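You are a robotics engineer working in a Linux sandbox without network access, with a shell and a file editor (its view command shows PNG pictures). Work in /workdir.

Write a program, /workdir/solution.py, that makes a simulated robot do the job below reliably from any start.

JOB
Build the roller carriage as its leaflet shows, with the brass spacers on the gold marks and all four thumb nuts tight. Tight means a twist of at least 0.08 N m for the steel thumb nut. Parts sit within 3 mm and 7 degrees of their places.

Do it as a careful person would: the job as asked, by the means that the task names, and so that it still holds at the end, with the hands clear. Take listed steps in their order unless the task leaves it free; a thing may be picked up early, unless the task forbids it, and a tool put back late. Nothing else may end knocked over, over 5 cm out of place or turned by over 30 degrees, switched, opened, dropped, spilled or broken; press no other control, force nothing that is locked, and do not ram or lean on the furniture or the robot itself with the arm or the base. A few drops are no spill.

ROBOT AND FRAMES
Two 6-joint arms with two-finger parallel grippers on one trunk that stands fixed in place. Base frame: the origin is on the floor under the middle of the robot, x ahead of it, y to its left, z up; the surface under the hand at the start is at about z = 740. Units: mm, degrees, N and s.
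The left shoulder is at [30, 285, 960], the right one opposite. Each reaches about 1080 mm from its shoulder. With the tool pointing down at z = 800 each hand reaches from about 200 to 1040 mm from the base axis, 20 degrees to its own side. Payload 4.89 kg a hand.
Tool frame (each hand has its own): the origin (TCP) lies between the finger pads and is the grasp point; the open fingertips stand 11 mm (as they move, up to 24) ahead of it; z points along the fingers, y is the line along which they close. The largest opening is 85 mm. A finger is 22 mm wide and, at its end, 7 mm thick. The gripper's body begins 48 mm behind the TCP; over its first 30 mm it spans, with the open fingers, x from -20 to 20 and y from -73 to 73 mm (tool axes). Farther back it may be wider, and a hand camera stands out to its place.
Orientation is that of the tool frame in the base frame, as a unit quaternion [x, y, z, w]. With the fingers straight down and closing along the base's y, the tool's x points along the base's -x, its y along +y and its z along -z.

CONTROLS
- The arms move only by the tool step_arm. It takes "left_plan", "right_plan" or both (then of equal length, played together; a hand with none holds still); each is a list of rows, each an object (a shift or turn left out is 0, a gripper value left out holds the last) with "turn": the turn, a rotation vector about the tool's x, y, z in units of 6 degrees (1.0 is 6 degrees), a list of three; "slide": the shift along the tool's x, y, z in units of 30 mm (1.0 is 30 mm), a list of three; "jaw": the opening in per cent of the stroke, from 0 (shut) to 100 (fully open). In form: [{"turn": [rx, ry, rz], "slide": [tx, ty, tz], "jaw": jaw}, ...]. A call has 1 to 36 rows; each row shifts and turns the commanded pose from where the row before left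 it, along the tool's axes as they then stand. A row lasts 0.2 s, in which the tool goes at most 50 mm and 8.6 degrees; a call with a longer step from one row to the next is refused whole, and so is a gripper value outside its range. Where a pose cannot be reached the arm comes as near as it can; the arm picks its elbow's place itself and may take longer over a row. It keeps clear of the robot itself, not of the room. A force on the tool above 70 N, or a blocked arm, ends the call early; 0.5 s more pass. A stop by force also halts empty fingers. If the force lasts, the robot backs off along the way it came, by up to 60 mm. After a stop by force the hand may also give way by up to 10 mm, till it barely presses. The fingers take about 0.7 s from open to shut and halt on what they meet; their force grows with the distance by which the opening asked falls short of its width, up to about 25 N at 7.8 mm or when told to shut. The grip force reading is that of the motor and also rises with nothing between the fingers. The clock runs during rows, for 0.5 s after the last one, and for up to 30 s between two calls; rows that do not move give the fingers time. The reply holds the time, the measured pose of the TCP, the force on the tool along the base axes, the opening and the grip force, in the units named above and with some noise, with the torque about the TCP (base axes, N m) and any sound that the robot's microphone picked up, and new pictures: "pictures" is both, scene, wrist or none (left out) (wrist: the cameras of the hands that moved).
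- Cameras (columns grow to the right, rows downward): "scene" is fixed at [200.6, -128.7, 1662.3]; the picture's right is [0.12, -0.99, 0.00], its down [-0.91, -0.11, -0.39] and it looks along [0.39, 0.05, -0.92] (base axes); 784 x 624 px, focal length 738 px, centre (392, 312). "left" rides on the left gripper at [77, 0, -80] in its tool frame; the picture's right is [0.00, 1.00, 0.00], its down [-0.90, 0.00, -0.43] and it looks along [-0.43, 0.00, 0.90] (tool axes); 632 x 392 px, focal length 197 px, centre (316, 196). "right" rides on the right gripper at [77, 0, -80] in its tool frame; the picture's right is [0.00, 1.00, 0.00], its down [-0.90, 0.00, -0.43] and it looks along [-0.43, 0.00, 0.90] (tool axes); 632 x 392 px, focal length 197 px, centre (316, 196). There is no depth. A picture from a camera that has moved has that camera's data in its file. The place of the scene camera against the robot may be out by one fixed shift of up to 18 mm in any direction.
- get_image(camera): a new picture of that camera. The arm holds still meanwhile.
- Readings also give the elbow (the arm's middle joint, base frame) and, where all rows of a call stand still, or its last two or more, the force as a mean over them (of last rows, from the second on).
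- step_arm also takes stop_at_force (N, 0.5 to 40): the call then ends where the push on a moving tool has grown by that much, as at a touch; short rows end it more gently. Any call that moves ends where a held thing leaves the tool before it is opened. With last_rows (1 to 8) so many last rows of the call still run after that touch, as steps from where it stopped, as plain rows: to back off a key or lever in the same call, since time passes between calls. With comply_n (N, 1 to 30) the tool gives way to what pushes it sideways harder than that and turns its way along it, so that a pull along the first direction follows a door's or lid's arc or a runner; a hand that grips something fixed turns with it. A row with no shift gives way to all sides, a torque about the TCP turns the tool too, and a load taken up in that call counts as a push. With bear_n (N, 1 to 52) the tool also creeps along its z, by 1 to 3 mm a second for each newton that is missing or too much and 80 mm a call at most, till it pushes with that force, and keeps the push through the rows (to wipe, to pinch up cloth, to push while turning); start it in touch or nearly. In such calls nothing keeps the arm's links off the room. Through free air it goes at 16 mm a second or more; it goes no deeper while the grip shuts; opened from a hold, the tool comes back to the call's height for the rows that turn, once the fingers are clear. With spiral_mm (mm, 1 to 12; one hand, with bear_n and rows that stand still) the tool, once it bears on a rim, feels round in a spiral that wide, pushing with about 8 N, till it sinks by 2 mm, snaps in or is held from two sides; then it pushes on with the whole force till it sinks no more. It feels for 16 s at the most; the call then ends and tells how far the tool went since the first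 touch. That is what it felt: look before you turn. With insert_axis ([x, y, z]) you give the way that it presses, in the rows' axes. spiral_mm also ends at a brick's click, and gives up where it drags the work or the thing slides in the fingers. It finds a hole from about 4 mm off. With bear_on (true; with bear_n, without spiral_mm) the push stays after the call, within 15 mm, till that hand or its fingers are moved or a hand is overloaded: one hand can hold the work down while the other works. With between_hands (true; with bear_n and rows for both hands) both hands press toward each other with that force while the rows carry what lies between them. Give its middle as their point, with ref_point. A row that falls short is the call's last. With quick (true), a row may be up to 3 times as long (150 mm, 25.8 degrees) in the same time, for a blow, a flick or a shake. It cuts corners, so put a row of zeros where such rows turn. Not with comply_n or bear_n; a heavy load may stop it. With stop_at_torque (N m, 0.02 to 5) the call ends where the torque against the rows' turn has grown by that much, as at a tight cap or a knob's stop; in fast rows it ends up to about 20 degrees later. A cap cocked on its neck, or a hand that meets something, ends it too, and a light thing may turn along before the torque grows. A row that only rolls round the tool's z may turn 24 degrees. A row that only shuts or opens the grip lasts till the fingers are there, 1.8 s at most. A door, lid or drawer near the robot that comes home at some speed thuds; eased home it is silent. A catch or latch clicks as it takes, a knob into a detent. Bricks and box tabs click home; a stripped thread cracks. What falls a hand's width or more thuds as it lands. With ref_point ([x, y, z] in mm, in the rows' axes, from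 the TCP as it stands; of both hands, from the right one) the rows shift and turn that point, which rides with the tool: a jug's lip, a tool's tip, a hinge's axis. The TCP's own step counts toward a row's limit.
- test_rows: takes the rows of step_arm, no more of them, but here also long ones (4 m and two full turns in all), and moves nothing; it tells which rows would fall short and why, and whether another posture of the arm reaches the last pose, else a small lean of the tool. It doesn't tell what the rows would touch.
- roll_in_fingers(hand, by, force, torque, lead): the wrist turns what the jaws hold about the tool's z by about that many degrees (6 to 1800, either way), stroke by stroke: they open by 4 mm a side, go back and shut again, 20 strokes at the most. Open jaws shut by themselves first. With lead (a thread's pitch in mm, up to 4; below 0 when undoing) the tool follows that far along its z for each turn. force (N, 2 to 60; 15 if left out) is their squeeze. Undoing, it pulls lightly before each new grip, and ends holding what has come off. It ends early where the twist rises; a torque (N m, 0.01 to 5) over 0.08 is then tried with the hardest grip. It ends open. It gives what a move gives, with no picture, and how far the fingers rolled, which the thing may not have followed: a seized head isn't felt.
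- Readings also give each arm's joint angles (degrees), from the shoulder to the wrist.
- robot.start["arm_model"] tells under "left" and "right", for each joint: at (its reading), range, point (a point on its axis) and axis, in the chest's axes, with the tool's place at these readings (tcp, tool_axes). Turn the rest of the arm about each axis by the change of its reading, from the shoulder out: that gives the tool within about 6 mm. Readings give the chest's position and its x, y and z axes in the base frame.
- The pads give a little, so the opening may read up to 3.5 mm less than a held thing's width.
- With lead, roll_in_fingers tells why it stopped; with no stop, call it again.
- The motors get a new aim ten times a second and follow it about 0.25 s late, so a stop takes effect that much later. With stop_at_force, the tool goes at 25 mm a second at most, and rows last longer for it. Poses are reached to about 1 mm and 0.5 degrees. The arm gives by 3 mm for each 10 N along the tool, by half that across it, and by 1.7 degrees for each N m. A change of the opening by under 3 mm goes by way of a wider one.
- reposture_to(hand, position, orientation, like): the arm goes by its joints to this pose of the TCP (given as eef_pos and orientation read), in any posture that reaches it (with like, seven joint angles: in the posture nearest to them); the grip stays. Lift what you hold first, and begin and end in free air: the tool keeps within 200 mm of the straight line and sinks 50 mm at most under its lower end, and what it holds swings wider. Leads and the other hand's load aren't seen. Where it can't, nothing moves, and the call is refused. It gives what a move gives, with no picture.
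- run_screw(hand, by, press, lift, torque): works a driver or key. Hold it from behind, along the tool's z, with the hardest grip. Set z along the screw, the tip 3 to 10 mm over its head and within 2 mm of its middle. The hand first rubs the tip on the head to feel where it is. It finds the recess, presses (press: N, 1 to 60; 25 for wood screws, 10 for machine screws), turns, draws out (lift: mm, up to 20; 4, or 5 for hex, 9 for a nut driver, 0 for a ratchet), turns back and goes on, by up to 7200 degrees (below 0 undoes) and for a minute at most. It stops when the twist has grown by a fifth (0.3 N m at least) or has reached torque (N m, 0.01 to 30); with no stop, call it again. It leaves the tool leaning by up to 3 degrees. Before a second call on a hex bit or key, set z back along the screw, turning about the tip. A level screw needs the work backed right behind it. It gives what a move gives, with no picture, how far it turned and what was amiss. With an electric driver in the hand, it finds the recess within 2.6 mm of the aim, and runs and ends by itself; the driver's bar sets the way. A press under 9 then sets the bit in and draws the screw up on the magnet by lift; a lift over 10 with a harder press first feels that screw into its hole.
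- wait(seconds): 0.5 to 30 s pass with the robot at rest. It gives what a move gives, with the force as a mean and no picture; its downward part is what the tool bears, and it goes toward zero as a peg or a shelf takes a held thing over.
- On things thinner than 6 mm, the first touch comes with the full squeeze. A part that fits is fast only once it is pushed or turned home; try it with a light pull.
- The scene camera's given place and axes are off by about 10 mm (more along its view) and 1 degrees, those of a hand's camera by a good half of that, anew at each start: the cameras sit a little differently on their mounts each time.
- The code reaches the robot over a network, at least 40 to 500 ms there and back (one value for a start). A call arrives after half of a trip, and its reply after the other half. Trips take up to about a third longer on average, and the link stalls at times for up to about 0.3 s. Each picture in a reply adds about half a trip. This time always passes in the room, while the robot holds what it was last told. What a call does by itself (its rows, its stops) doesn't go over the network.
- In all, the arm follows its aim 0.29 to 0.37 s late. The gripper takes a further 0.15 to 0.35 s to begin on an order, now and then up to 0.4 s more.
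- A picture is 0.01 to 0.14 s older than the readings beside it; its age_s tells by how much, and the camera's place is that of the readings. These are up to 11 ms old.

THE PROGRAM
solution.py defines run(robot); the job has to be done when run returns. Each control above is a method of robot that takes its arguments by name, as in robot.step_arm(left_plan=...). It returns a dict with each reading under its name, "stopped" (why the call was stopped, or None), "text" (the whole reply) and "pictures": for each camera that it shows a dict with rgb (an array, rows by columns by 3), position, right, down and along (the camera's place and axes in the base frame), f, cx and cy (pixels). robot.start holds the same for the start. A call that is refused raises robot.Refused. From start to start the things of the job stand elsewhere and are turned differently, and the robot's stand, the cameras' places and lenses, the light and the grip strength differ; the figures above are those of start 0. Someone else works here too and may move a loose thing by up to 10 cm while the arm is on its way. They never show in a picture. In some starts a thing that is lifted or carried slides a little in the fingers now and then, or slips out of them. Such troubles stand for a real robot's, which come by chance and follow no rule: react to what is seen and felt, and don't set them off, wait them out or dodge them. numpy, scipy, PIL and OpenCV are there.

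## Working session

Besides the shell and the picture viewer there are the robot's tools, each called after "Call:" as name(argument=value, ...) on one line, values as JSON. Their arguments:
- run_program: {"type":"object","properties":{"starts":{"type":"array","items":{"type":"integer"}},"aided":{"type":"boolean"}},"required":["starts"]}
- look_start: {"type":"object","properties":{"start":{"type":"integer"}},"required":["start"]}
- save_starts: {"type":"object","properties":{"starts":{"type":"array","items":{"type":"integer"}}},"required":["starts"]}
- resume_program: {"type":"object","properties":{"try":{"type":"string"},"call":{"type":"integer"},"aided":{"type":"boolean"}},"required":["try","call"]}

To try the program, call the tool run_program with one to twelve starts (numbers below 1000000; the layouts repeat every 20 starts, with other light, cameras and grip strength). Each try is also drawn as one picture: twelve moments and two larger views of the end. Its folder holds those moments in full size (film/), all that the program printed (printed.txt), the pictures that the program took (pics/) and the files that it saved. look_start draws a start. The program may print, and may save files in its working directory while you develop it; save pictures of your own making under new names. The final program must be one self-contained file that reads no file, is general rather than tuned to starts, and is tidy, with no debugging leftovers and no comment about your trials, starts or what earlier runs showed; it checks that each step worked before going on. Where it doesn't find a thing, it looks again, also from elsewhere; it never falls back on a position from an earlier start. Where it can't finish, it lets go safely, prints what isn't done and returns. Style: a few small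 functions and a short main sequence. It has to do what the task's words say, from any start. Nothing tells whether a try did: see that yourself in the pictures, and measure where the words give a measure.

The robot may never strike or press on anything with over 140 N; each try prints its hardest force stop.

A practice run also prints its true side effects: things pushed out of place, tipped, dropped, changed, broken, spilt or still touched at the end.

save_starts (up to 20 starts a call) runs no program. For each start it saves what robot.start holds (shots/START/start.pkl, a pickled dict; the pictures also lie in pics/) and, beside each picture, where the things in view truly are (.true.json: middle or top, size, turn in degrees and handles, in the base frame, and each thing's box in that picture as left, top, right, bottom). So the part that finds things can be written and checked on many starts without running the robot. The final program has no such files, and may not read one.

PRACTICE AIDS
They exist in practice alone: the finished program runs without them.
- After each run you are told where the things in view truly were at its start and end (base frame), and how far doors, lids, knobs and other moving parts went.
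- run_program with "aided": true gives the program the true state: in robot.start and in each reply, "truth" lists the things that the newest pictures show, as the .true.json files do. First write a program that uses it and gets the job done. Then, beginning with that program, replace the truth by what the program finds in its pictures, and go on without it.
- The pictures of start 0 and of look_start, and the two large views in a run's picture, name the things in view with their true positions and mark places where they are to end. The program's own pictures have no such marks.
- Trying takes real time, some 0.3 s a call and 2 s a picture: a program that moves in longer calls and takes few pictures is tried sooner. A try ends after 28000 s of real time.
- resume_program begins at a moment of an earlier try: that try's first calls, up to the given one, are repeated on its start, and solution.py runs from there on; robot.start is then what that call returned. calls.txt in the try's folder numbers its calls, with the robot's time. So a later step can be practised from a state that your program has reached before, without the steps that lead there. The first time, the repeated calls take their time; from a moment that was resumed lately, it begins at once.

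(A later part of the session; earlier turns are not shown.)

View /workdir/v/leaf.png

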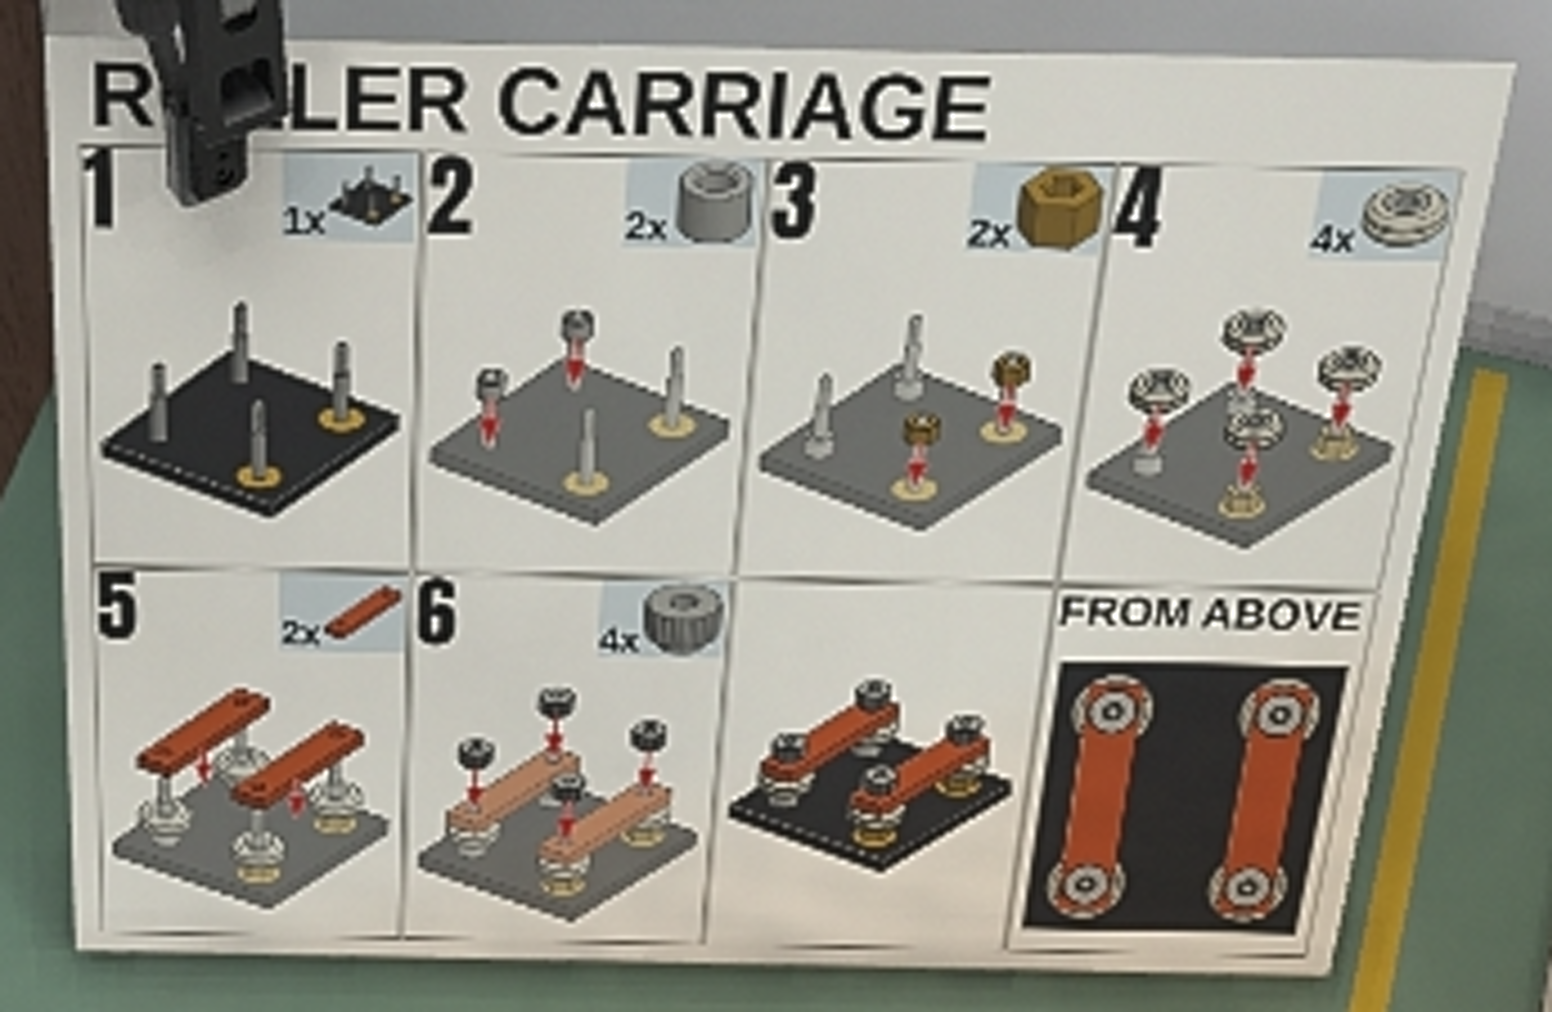

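View /workdir/v/sc0.png

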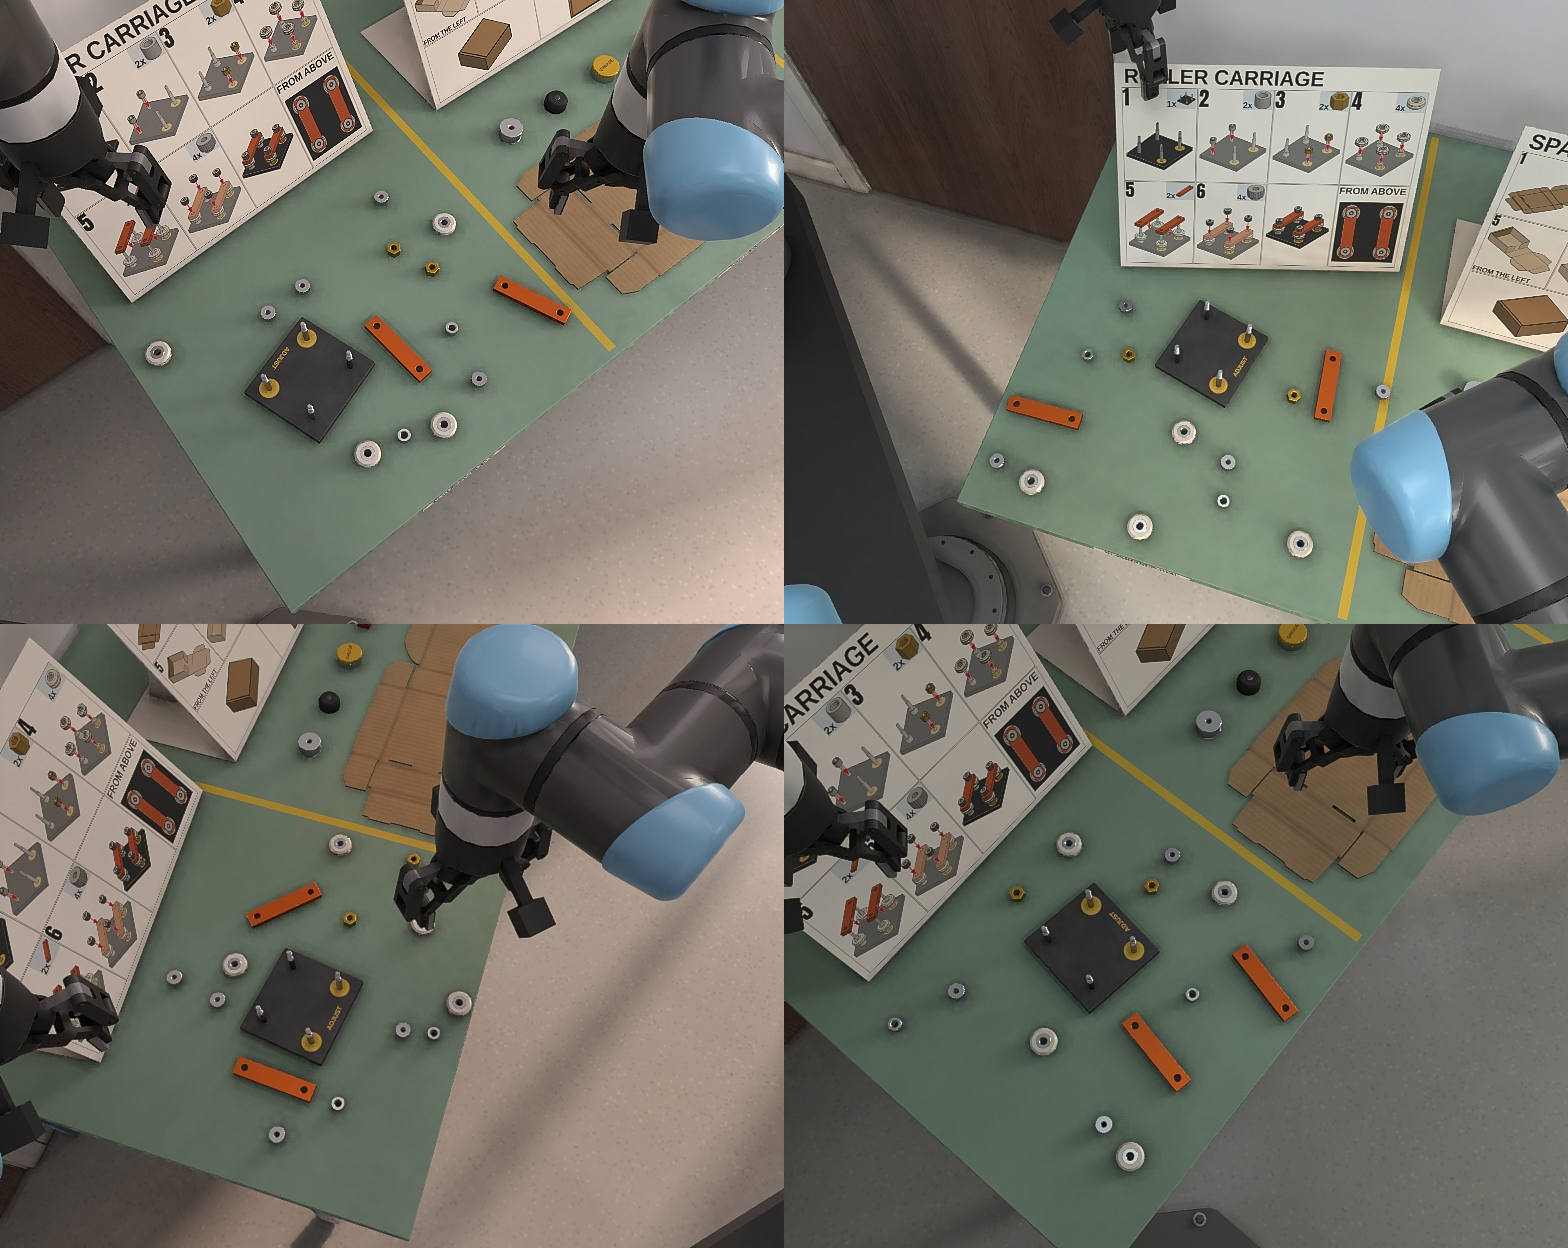

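View /workdir/v/sc1.png

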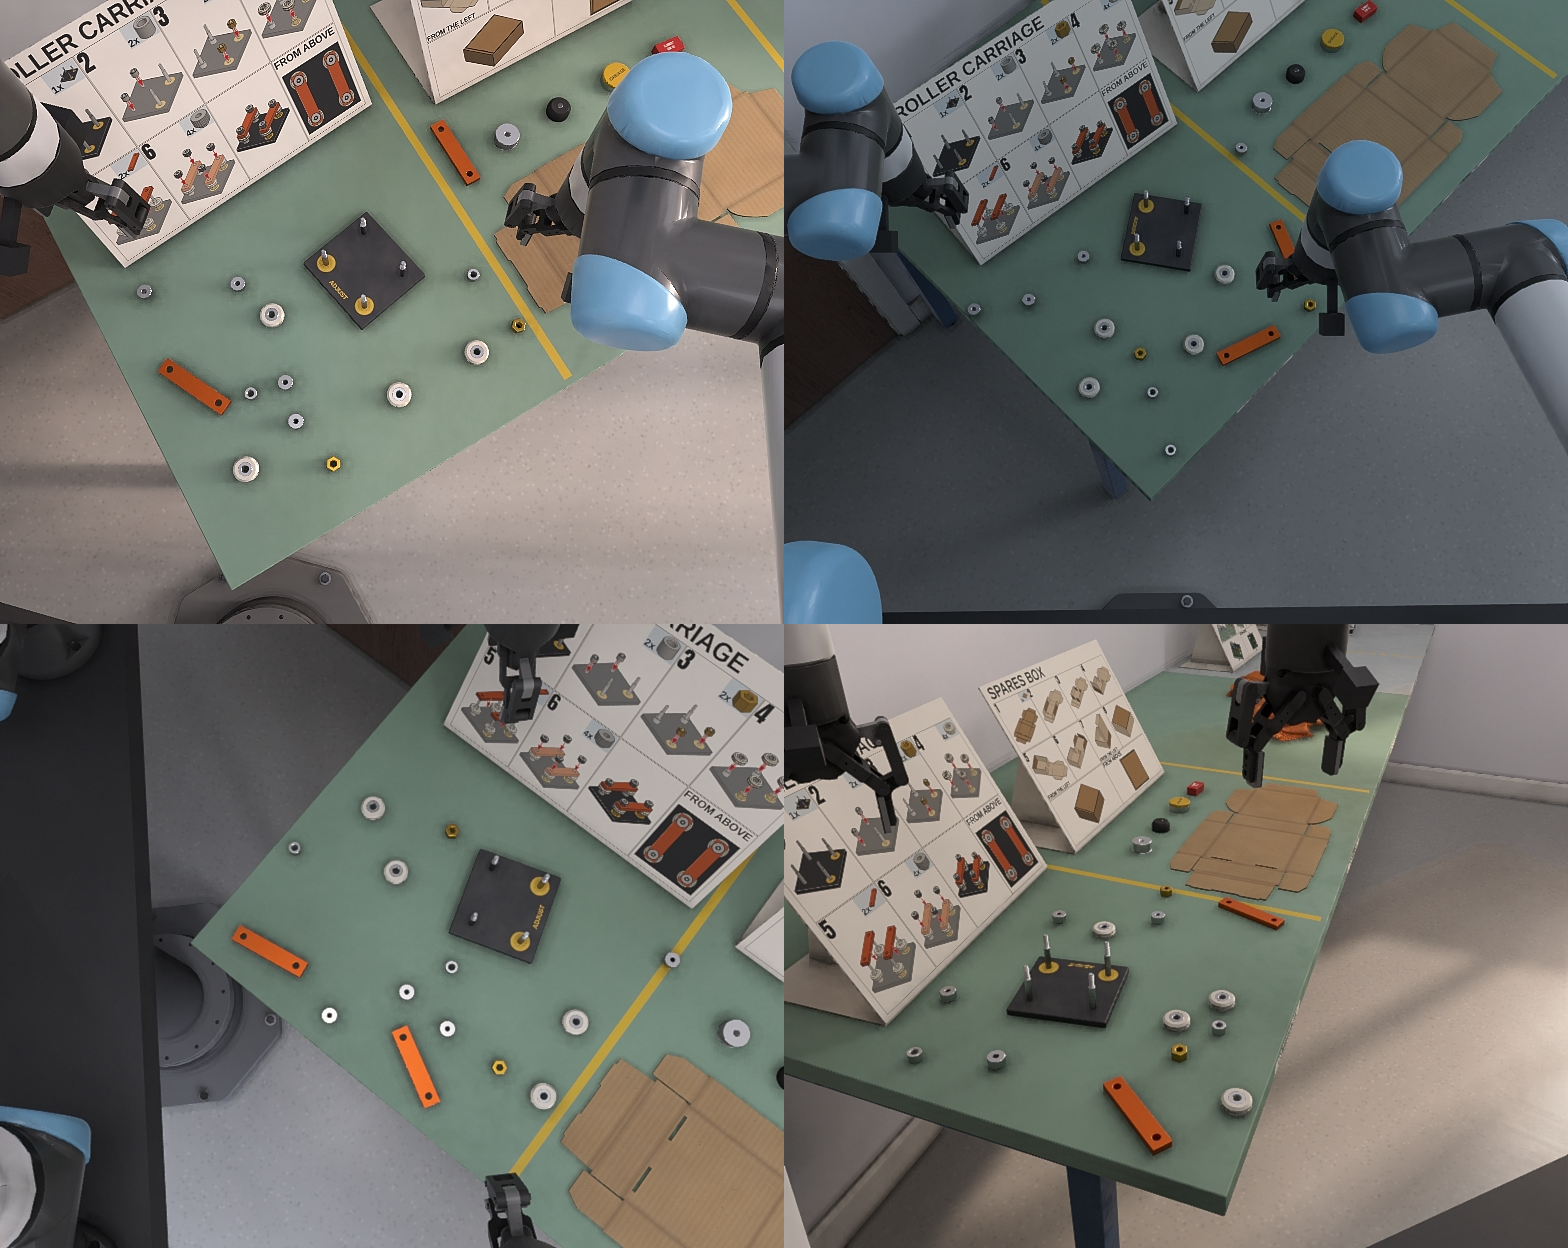

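View /workdir/v/sc2.png

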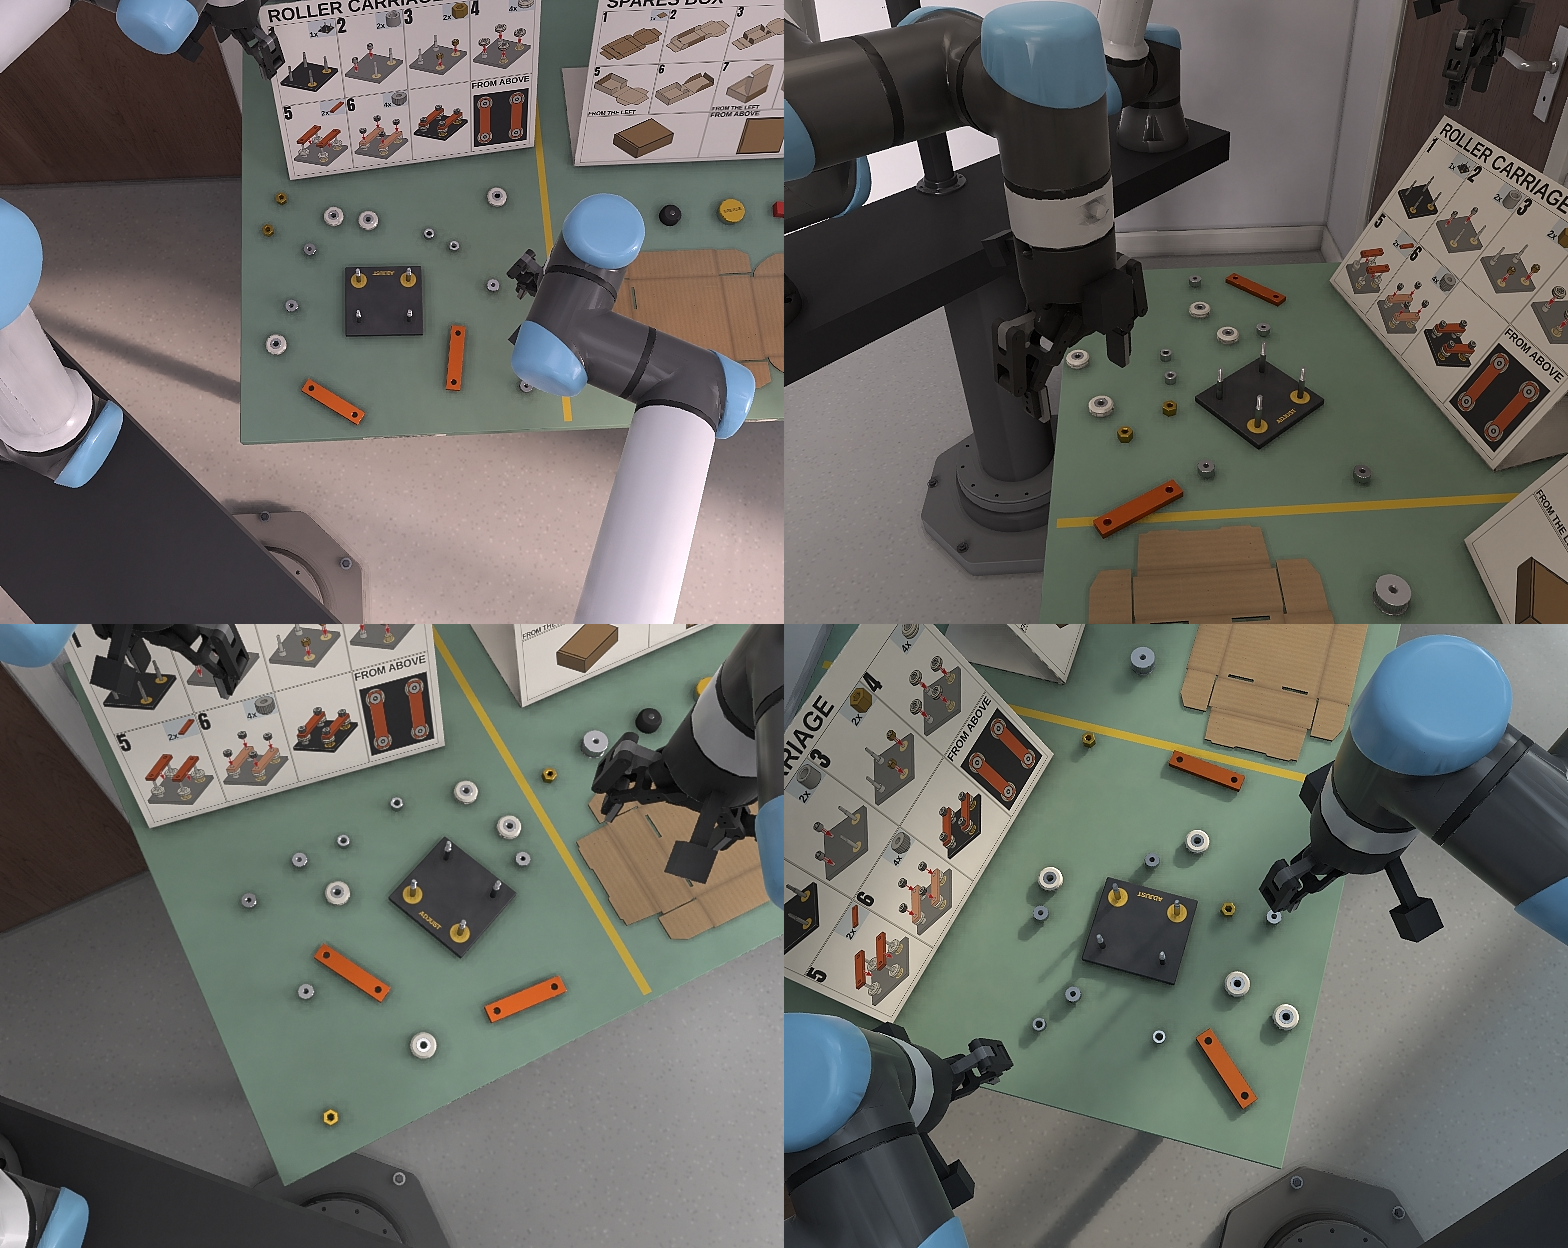

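View /workdir/v/sc3.png

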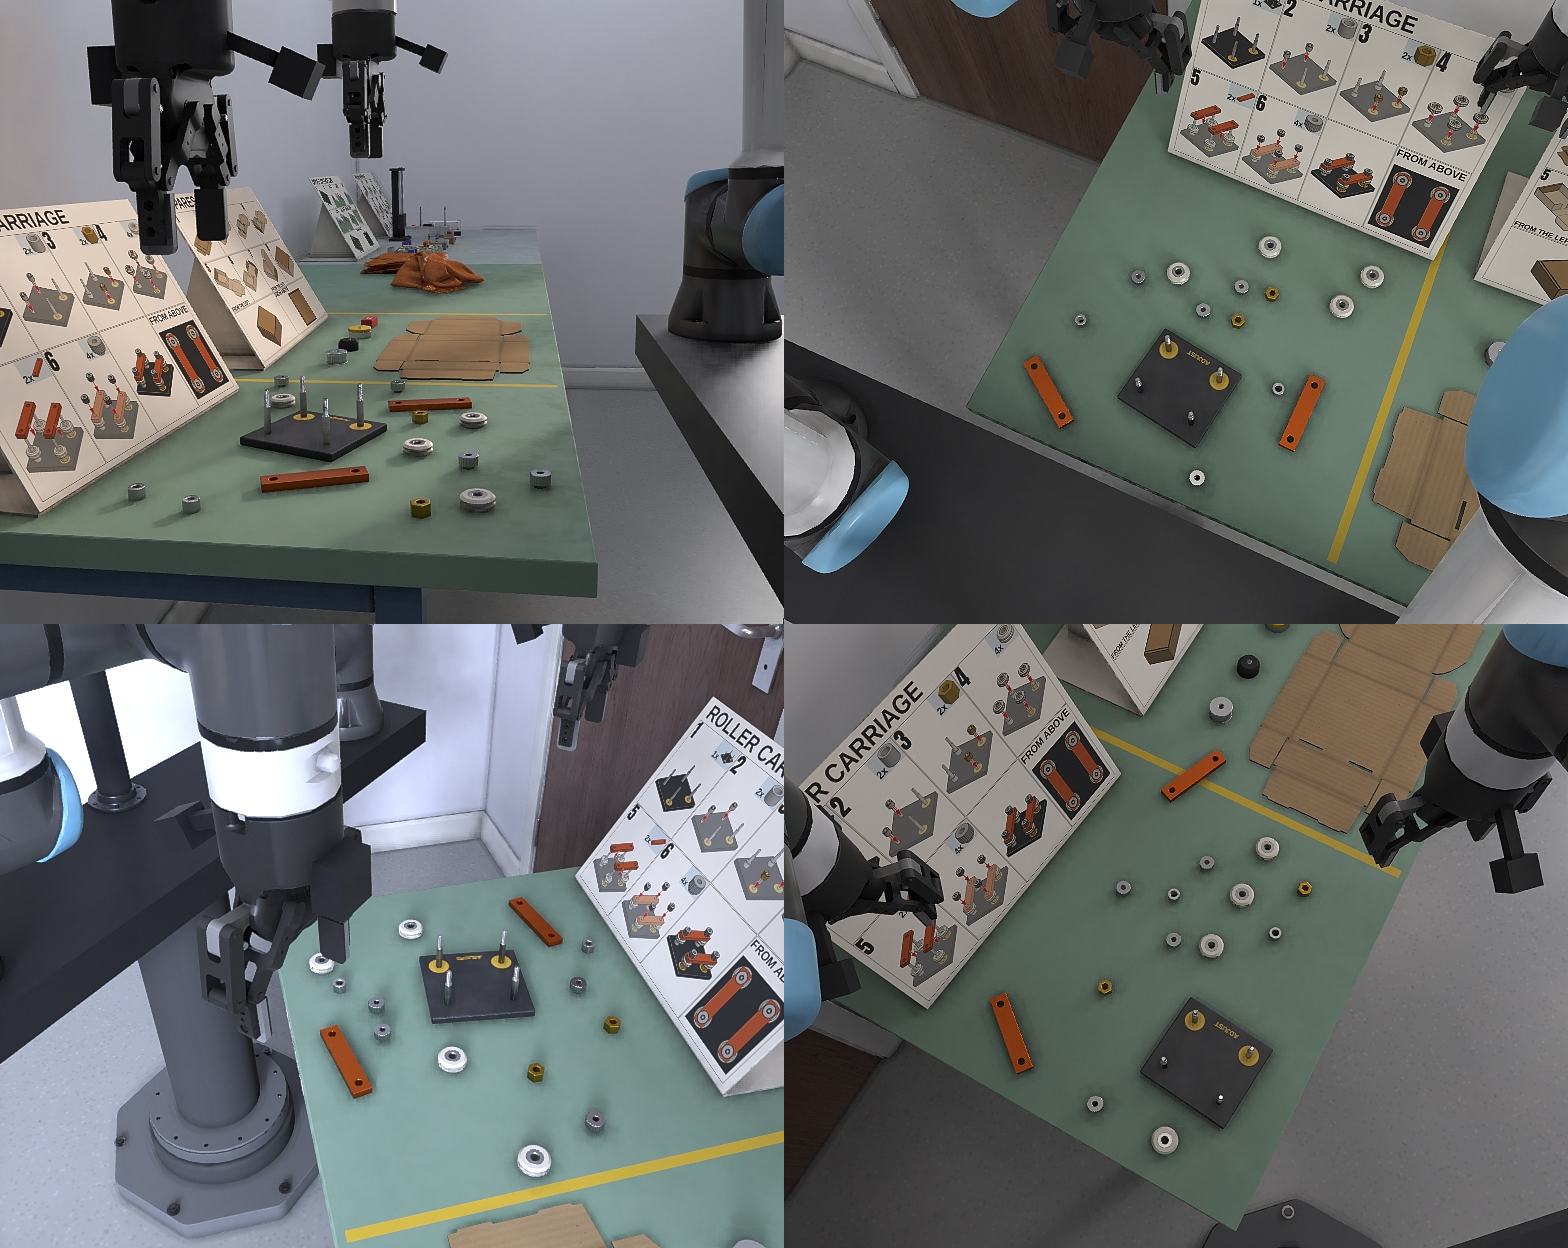

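View /workdir/v/sc4.png

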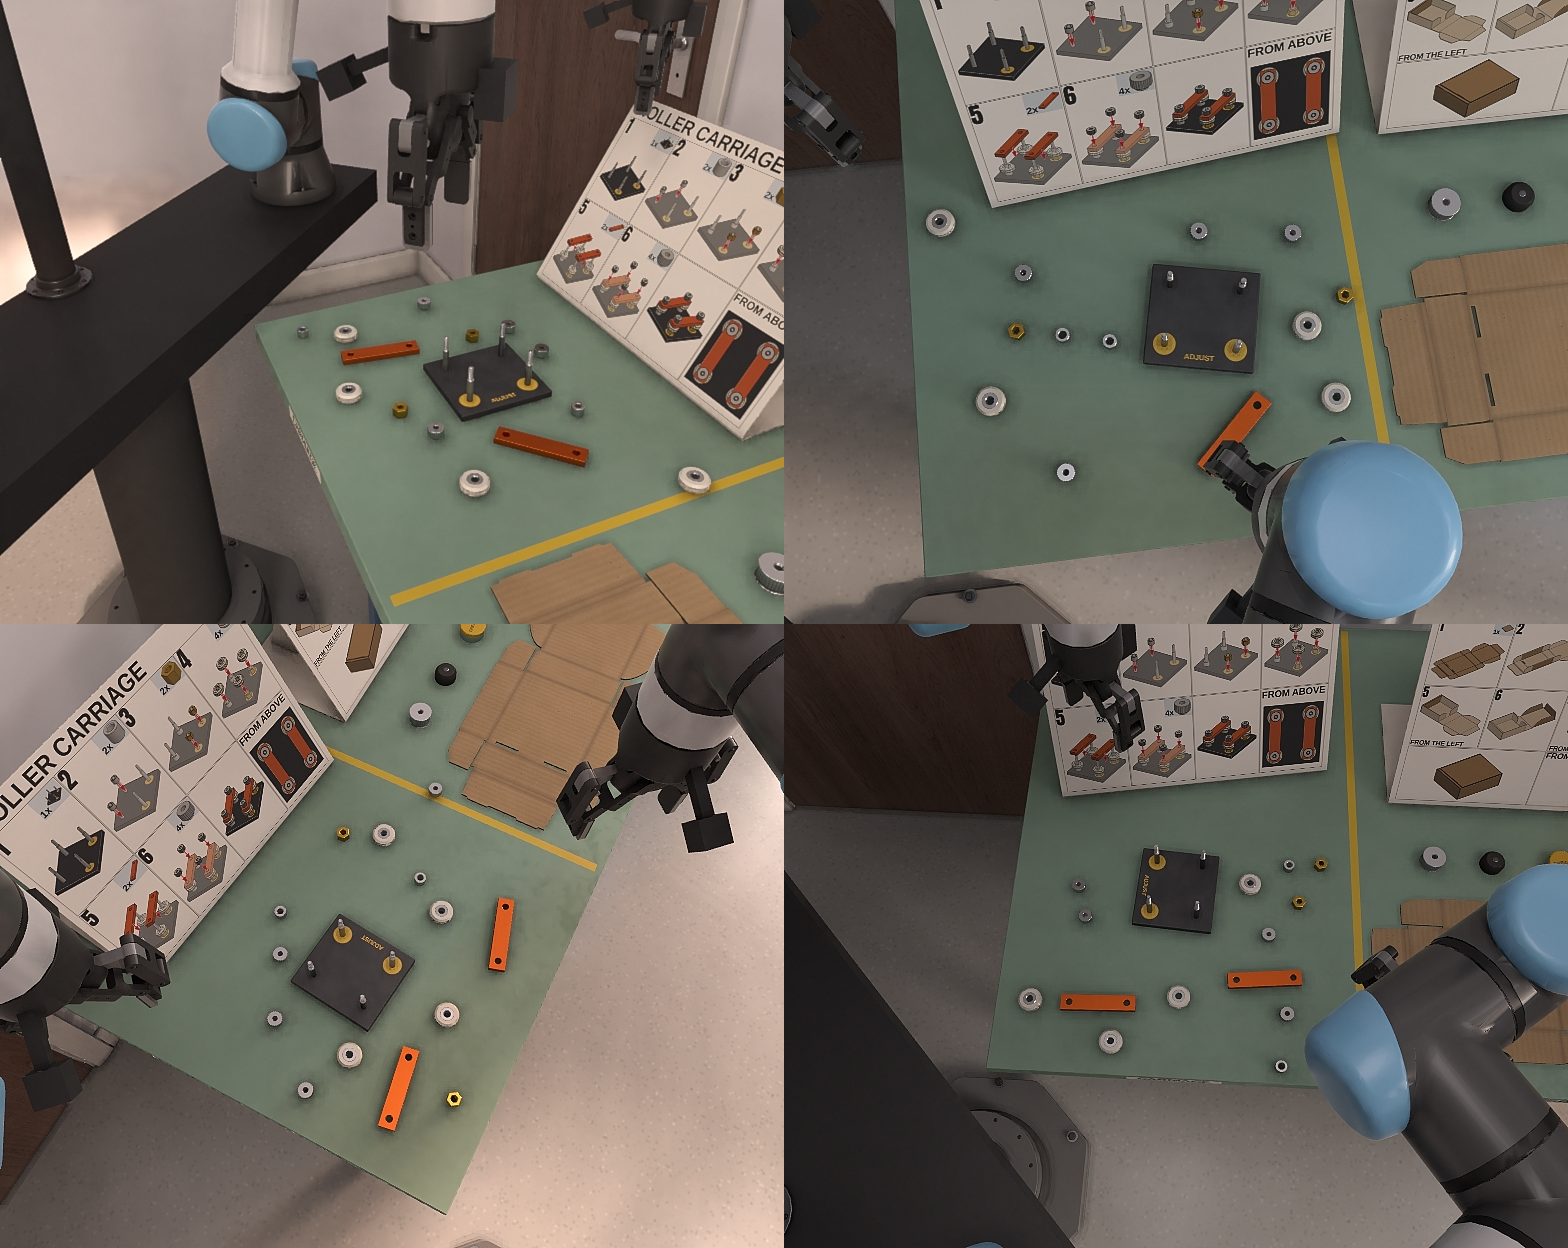

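```bash
cd /workdir; cat > dev/base.py <<'E'
import numpy as np, pickle, time, os
from scipy.spatial.transform import Rotation as Rot
def down(yaw):
    return Rot.from_euler('z',yaw,degrees=True)*Rot.from_quat([0,1,0,0])
class Rig:
    def __init__(s,robot):
        s.r=robot; s.last=robot.start; s.log=[]
    def pose(s,h):
        return np.array(s.last[h+'_eef_pos'],float),Rot.from_quat(s.last[h+'_orientation'])
    def rows(s,h,p1,R1,step=45,ang=8,jaw=None,start=None):
        p,R=start or s.pose(h); p1=np.array(p1,float)
        rv=(R.inv()*R1).as_rotvec(degrees=True)
        n=int(max(1,np.ceil(np.linalg.norm(p1-p)/step),np.ceil(np.linalg.norm(rv)/ang)))
        out=[]
        for k in range(n):
            row={'slide':(R.inv().apply((p1-p)/n)/30).tolist(),'turn':(rv/n/6).tolist()}
            if jaw is not None: row['jaw']=jaw
            out.append(row); R=R*Rot.from_rotvec(rv/n,degrees=True)
        return out
    def step(s,h,rows,**k):
        t=time.time()
        s.last=s.r.step_arm(**{h+'_plan':rows},**k)
        return s.last
    def move(s,h,p,R,step=45,ang=8,jaw=None,say=True,**k):
        s.step(h,s.rows(h,p,R,step,ang,jaw),**k)
        if say: s.say(h,f'move {np.round(p,1)}',R)
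        return s.last
    def say(s,h,tag,R=None):
        L=s.last; q,Q=s.pose(h)
        print(f"{L['time_s']:.1f} {h[0]} {tag} -> {q} rot {np.round((Q*(R or down(0)).inv()).as_rotvec(degrees=True),2)} F {L[h+'_wrist_force']} M {L[h+'_moment']} w {L[h+'_gripper_width']} g {L[h+'_finger_force']} stop {L['stopped']}")
    def snap(s,cam,tag):
        r=s.r.get_image(camera=cam); s.log.append((tag,cam,r,dict(s.last,pictures=None))); return r
    def save(s):
        pickle.dump(s.log,open('log.pkl','wb'))
E
cat dev/base.py > solution.py; cat >> solution.py <<'E'
def run(robot):
    g=Rig(robot); h='right'
    print(os.getcwd(), [a for a in dir(robot) if not a.startswith('_')])
    print(robot.start['truth'])
    g.move('left',[450,450,1100],down(0))
    g.move(h,[487,-40,900],down(0))
    print(g.last['text'])
    r=g.snap(h,'a'); print(r.keys(), r['text'])
    for i in range(3):
        g.step(h,[{}]); g.say(h,'still')
    g.step(h,[{'slide':[0.01,0,0]}]); g.say(h,'0.3mm')
    g.step(h,[{'slide':[0.01,0,0]}]); g.say(h,'0.3mm')
    g.step(h,[{'slide':[-0.01,0,0]}]); g.say(h,'-0.3mm')
    for yaw in (0,60,120,30,-60,-120):
        g.move(h,[487,-40,880],down(yaw)); g.snap(h,f'y{yaw}'); print(g.last[h+'_joint angles'])
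        g.move(h,[487,5,835],down(yaw)); g.snap(h,f'l{yaw}')
    g.move(h,[429,-122,835],down(0))
    for jaw in (100,60,40,25,0):
        g.move(h,[429,-122,800],down(0),jaw=jaw); g.step(h,[{'jaw':jaw}]); g.say(h,'jaw'); g.snap(h,f'j{jaw}')
    g.move(h,[512,-206,790],down(0),jaw=50); g.snap(h,'nut')
    g.move(h,[660,-130,790],down(0),jaw=50); g.snap(h,'brass')
    g.move(h,[542,-99,790],down(51),jaw=50); g.snap(h,'bar')
    for jaw in (0,20,40,60):
        g.move(h,[610,-70,775],down(0),jaw=jaw); g.step(h,[{'jaw':jaw}])
        g.move(h,[610,-70,750],down(0),step=1,stop_at_force=3)
        print(g.last['text'].split('\n')[0:2])
        g.last=robot.wait(seconds=0.5); g.say(h,'wait')
        g.step(h,[{'slide':[0,0,-10/30]}]); g.say(h,'up10')
    g.snap('scene','s')
    g.save()
E
```

```text
(no output)
```

Call:
run_program(starts=[0], aided=true)

```text
start 0: the program ran to its end; ended at 93 s after 76 calls; force stops 0; side effects: none; picture: runs/003_start0/film.png
truly, at the start (base frame, mm): black carriage plate middle [487.0, 5.0, 770.0], turned 64.0 degrees; round spacer middle [577.0, -165.0, 746.0], turned -1.0 degrees; white guide roller middle [401.0, -81.0, 746.0], turned 119.0 degrees; round spacer middle [429.0, -122.0, 746.0], turned -29.0 degrees; white guide roller middle [493.0, 203.0, 746.0], turned 46.0 degrees; brass spacer middle [660.0, -130.0, 746.0], turned -65.0 degrees; white guide roller middle [448.0, -169.0, 746.0], turned -48.0 degrees; brass spacer middle [682.0, -76.0, 746.0], turned -21.0 degrees; white guide roller middle [731.0, -139.0, 746.0], turned 89.0 degrees; orange bridge bar middle [542.0, -99.0, 744.0], turned 141.0 degrees; orange bridge bar middle [633.0, -266.0, 744.0], turned -22.0 degrees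; steel thumb nut middle [759.0, -48.0, 747.0], turned -65.0 degrees; steel thumb nut middle [609.0, 37.0, 747.0], turned -168.0 degrees; steel thumb nut middle [565.0, 74.0, 747.0], turned -83.0 degrees; steel thumb nut middle [512.0, -206.0, 747.0], turned -30.0 degrees; flat spares box inner wall middle [720.0, -296.0, 741.0], turned to 0.0 degrees (shut 90.0, open 0.0)
truly, at the end (base frame, mm): black carriage plate middle [487.0, 5.0, 770.0], turned 64.0 degrees; round spacer middle [577.0, -165.0, 746.0], turned -1.0 degrees; white guide roller middle [401.0, -81.0, 746.0], turned 119.0 degrees; round spacer middle [429.0, -122.0, 746.0], turned -29.0 degrees; white guide roller middle [493.0, 203.0, 746.0], turned 46.0 degrees; brass spacer middle [660.0, -130.0, 746.0], turned -65.0 degrees; white guide roller middle [448.0, -169.0, 746.0], turned -48.0 degrees; brass spacer middle [682.0, -76.0, 746.0], turned -21.0 degrees; white guide roller middle [731.0, -139.0, 746.0], turned 89.0 degrees; orange bridge bar middle [542.0, -99.0, 744.0], turned 141.0 degrees; orange bridge bar middle [633.0, -266.0, 744.0], turned -22.0 degrees; steel thumb nut middle [759.0, -48.0, 747.0], turned -65.0 degrees; steel thumb nut middle [609.0, 37.0, 747.0], turned -168.0 degrees; steel thumb nut middle [565.0, 74.0, 747.0], turned -83.0 degrees; steel thumb nut middle [512.0, -206.0, 747.0], turned -30.0 degrees; flat spares box inner wall middle [720.0, -296.0, 741.0], turned to 0.0 degrees (shut 90.0, open 0.0)
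truly, parts that move: flat spares box inner wall turns from 90 (shut) to 0 (open) degrees: 0 at the start, 0 to 0 on the way, 0 at the end
ol got
['time_s: 65.2', 'left_eef_pos: [449.4, 450.8, 1098.9]']
66.4 r wait -> [609.9 -69.8 763.8] rot [-0.23  0.11 -0.23] F [-0.9, 0.8, -0.1] M [0.0, 0.0, 0.01] w 0.0 g 20.5 stop None
67.4 r up10 -> [609.6 -70.1 773.4] rot [-0.23  0.11 -0.23] F [-0.5, -0.1, 0.0] M [0.03, -0.01, 0.02] w 0.0 g 20.1 stop None
69.1 r move [610 -70 775] -> [610.3 -69.9 775.1] rot [0.34 0.23 0.34] F [-0.2, 0.5, -1.4] M [0.01, 0.01, 0.01] w 17.0 g 0.0 stop None
73.4 r move [610 -70 750] -> [610.  -70.2 764.3] rot [0.34 0.23 0.34] F [0.8, 0.0, 0.9] M [0.01, -0.01, 0.02] w 17.0 g 0.0 stop stopped in row 14 (right hand): the force on the tool changed by as much as was asked; the commanded pose now lies on the row's line, as far along as the tool got
['time_s: 73.4', 'left_eef_pos: [449.4, 450.8, 1098.9]']
74.6 r wait -> [610.  -70.2 764.3] rot [0.34 0.23 0.34] F [0.1, 0.1, 0.1] M [0.02, 0.01, 0.01] w 17.0 g 0.0 stop None
75.6 r up10 -> [609.6 -70.3 773.3] rot [0.34 0.23 0.34] F [-0.1, 0.0, 0.9] M [0.03, 0.03, -0.02] w 17.0 g 0.0 stop None
77.2 r move [610 -70 775] -> [609.8 -70.5 775.6] rot [-0.11 -0.34 -0.23] F [-0.1, 0.5, 0.6] M [-0.02, 0.01, 0.01] w 34.3 g 0.2 stop None
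81.9 r move [610 -70 750] -> [610.8 -69.3 763.2] rot [-0.11 -0.34 -0.23] F [0.1, -0.2, 0.2] M [0.0, 0.02, -0.01] w 34.3 g 0.1 stop stopped in row 15 (right hand): the force on the tool changed by as much as was asked; the commanded pose now lies on the row's line, as far along as the tool got
['time_s: 81.9', 'left_eef_pos: [449.4, 450.8, 1098.9]']
83.0 r wait -> [610.8 -69.3 763.2] rot [-0.11 -0.34 -0.23] F [0.3, 0.0, 0.0] M [0.03, -0.03, -0.03] w 34.3 g 0.1 stop None
84.0 r up10 -> [610.5 -69.4 773.4] rot [-0.11 -0.34 -0.23] F [0.1, -0.8, 0.1] M [0.03, -0.03, 0.01] w 34.3 g 0.1 stop None
85.7 r move [610 -70 775] -> [609.9 -70.5 775.2] rot [-0.23  0.11  0.34] F [0.8, -0.4, -0.3] M [0.0, -0.02, -0.01] w 50.8 g 0.1 stop None
90.5 r move [610 -70 750] -> [610.  -69.9 760.6] rot [-0.11  0.11 -0.23] F [0.2, -0.6, 0.2] M [0.01, -0.05, 0.0] w 50.8 g 0.3 stop stopped in row 16 (right hand): the force on the tool changed by as much as was asked; the commanded pose now lies on the row's line, as far along as the tool got
['time_s: 90.5', 'left_eef_pos: [449.4, 450.8, 1098.9]']
91.7 r wait -> [610.  -69.9 760.6] rot [-0.11  0.11 -0.23] F [-0.6, 0.7, 0.2] M [-0.02, -0.04, 0.01] w 50.8 g 0.0 stop None
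92.7 r up10 -> [610.  -70.5 770.6] rot [-0.11  0.11 -0.23] F [0.3, -0.3, 0.4] M [-0.02, -0.02, 0.03] w 50.8 g 0.0 stop None
```

```bash
cd /workdir; ls runs runs/*
```

```text
runs:
002_start1
003_start0

runs/002_start1:
pics

runs/003_start0:
calls.txt
film
film.png
log.pkl
pics
printed.txt
solution.py
```

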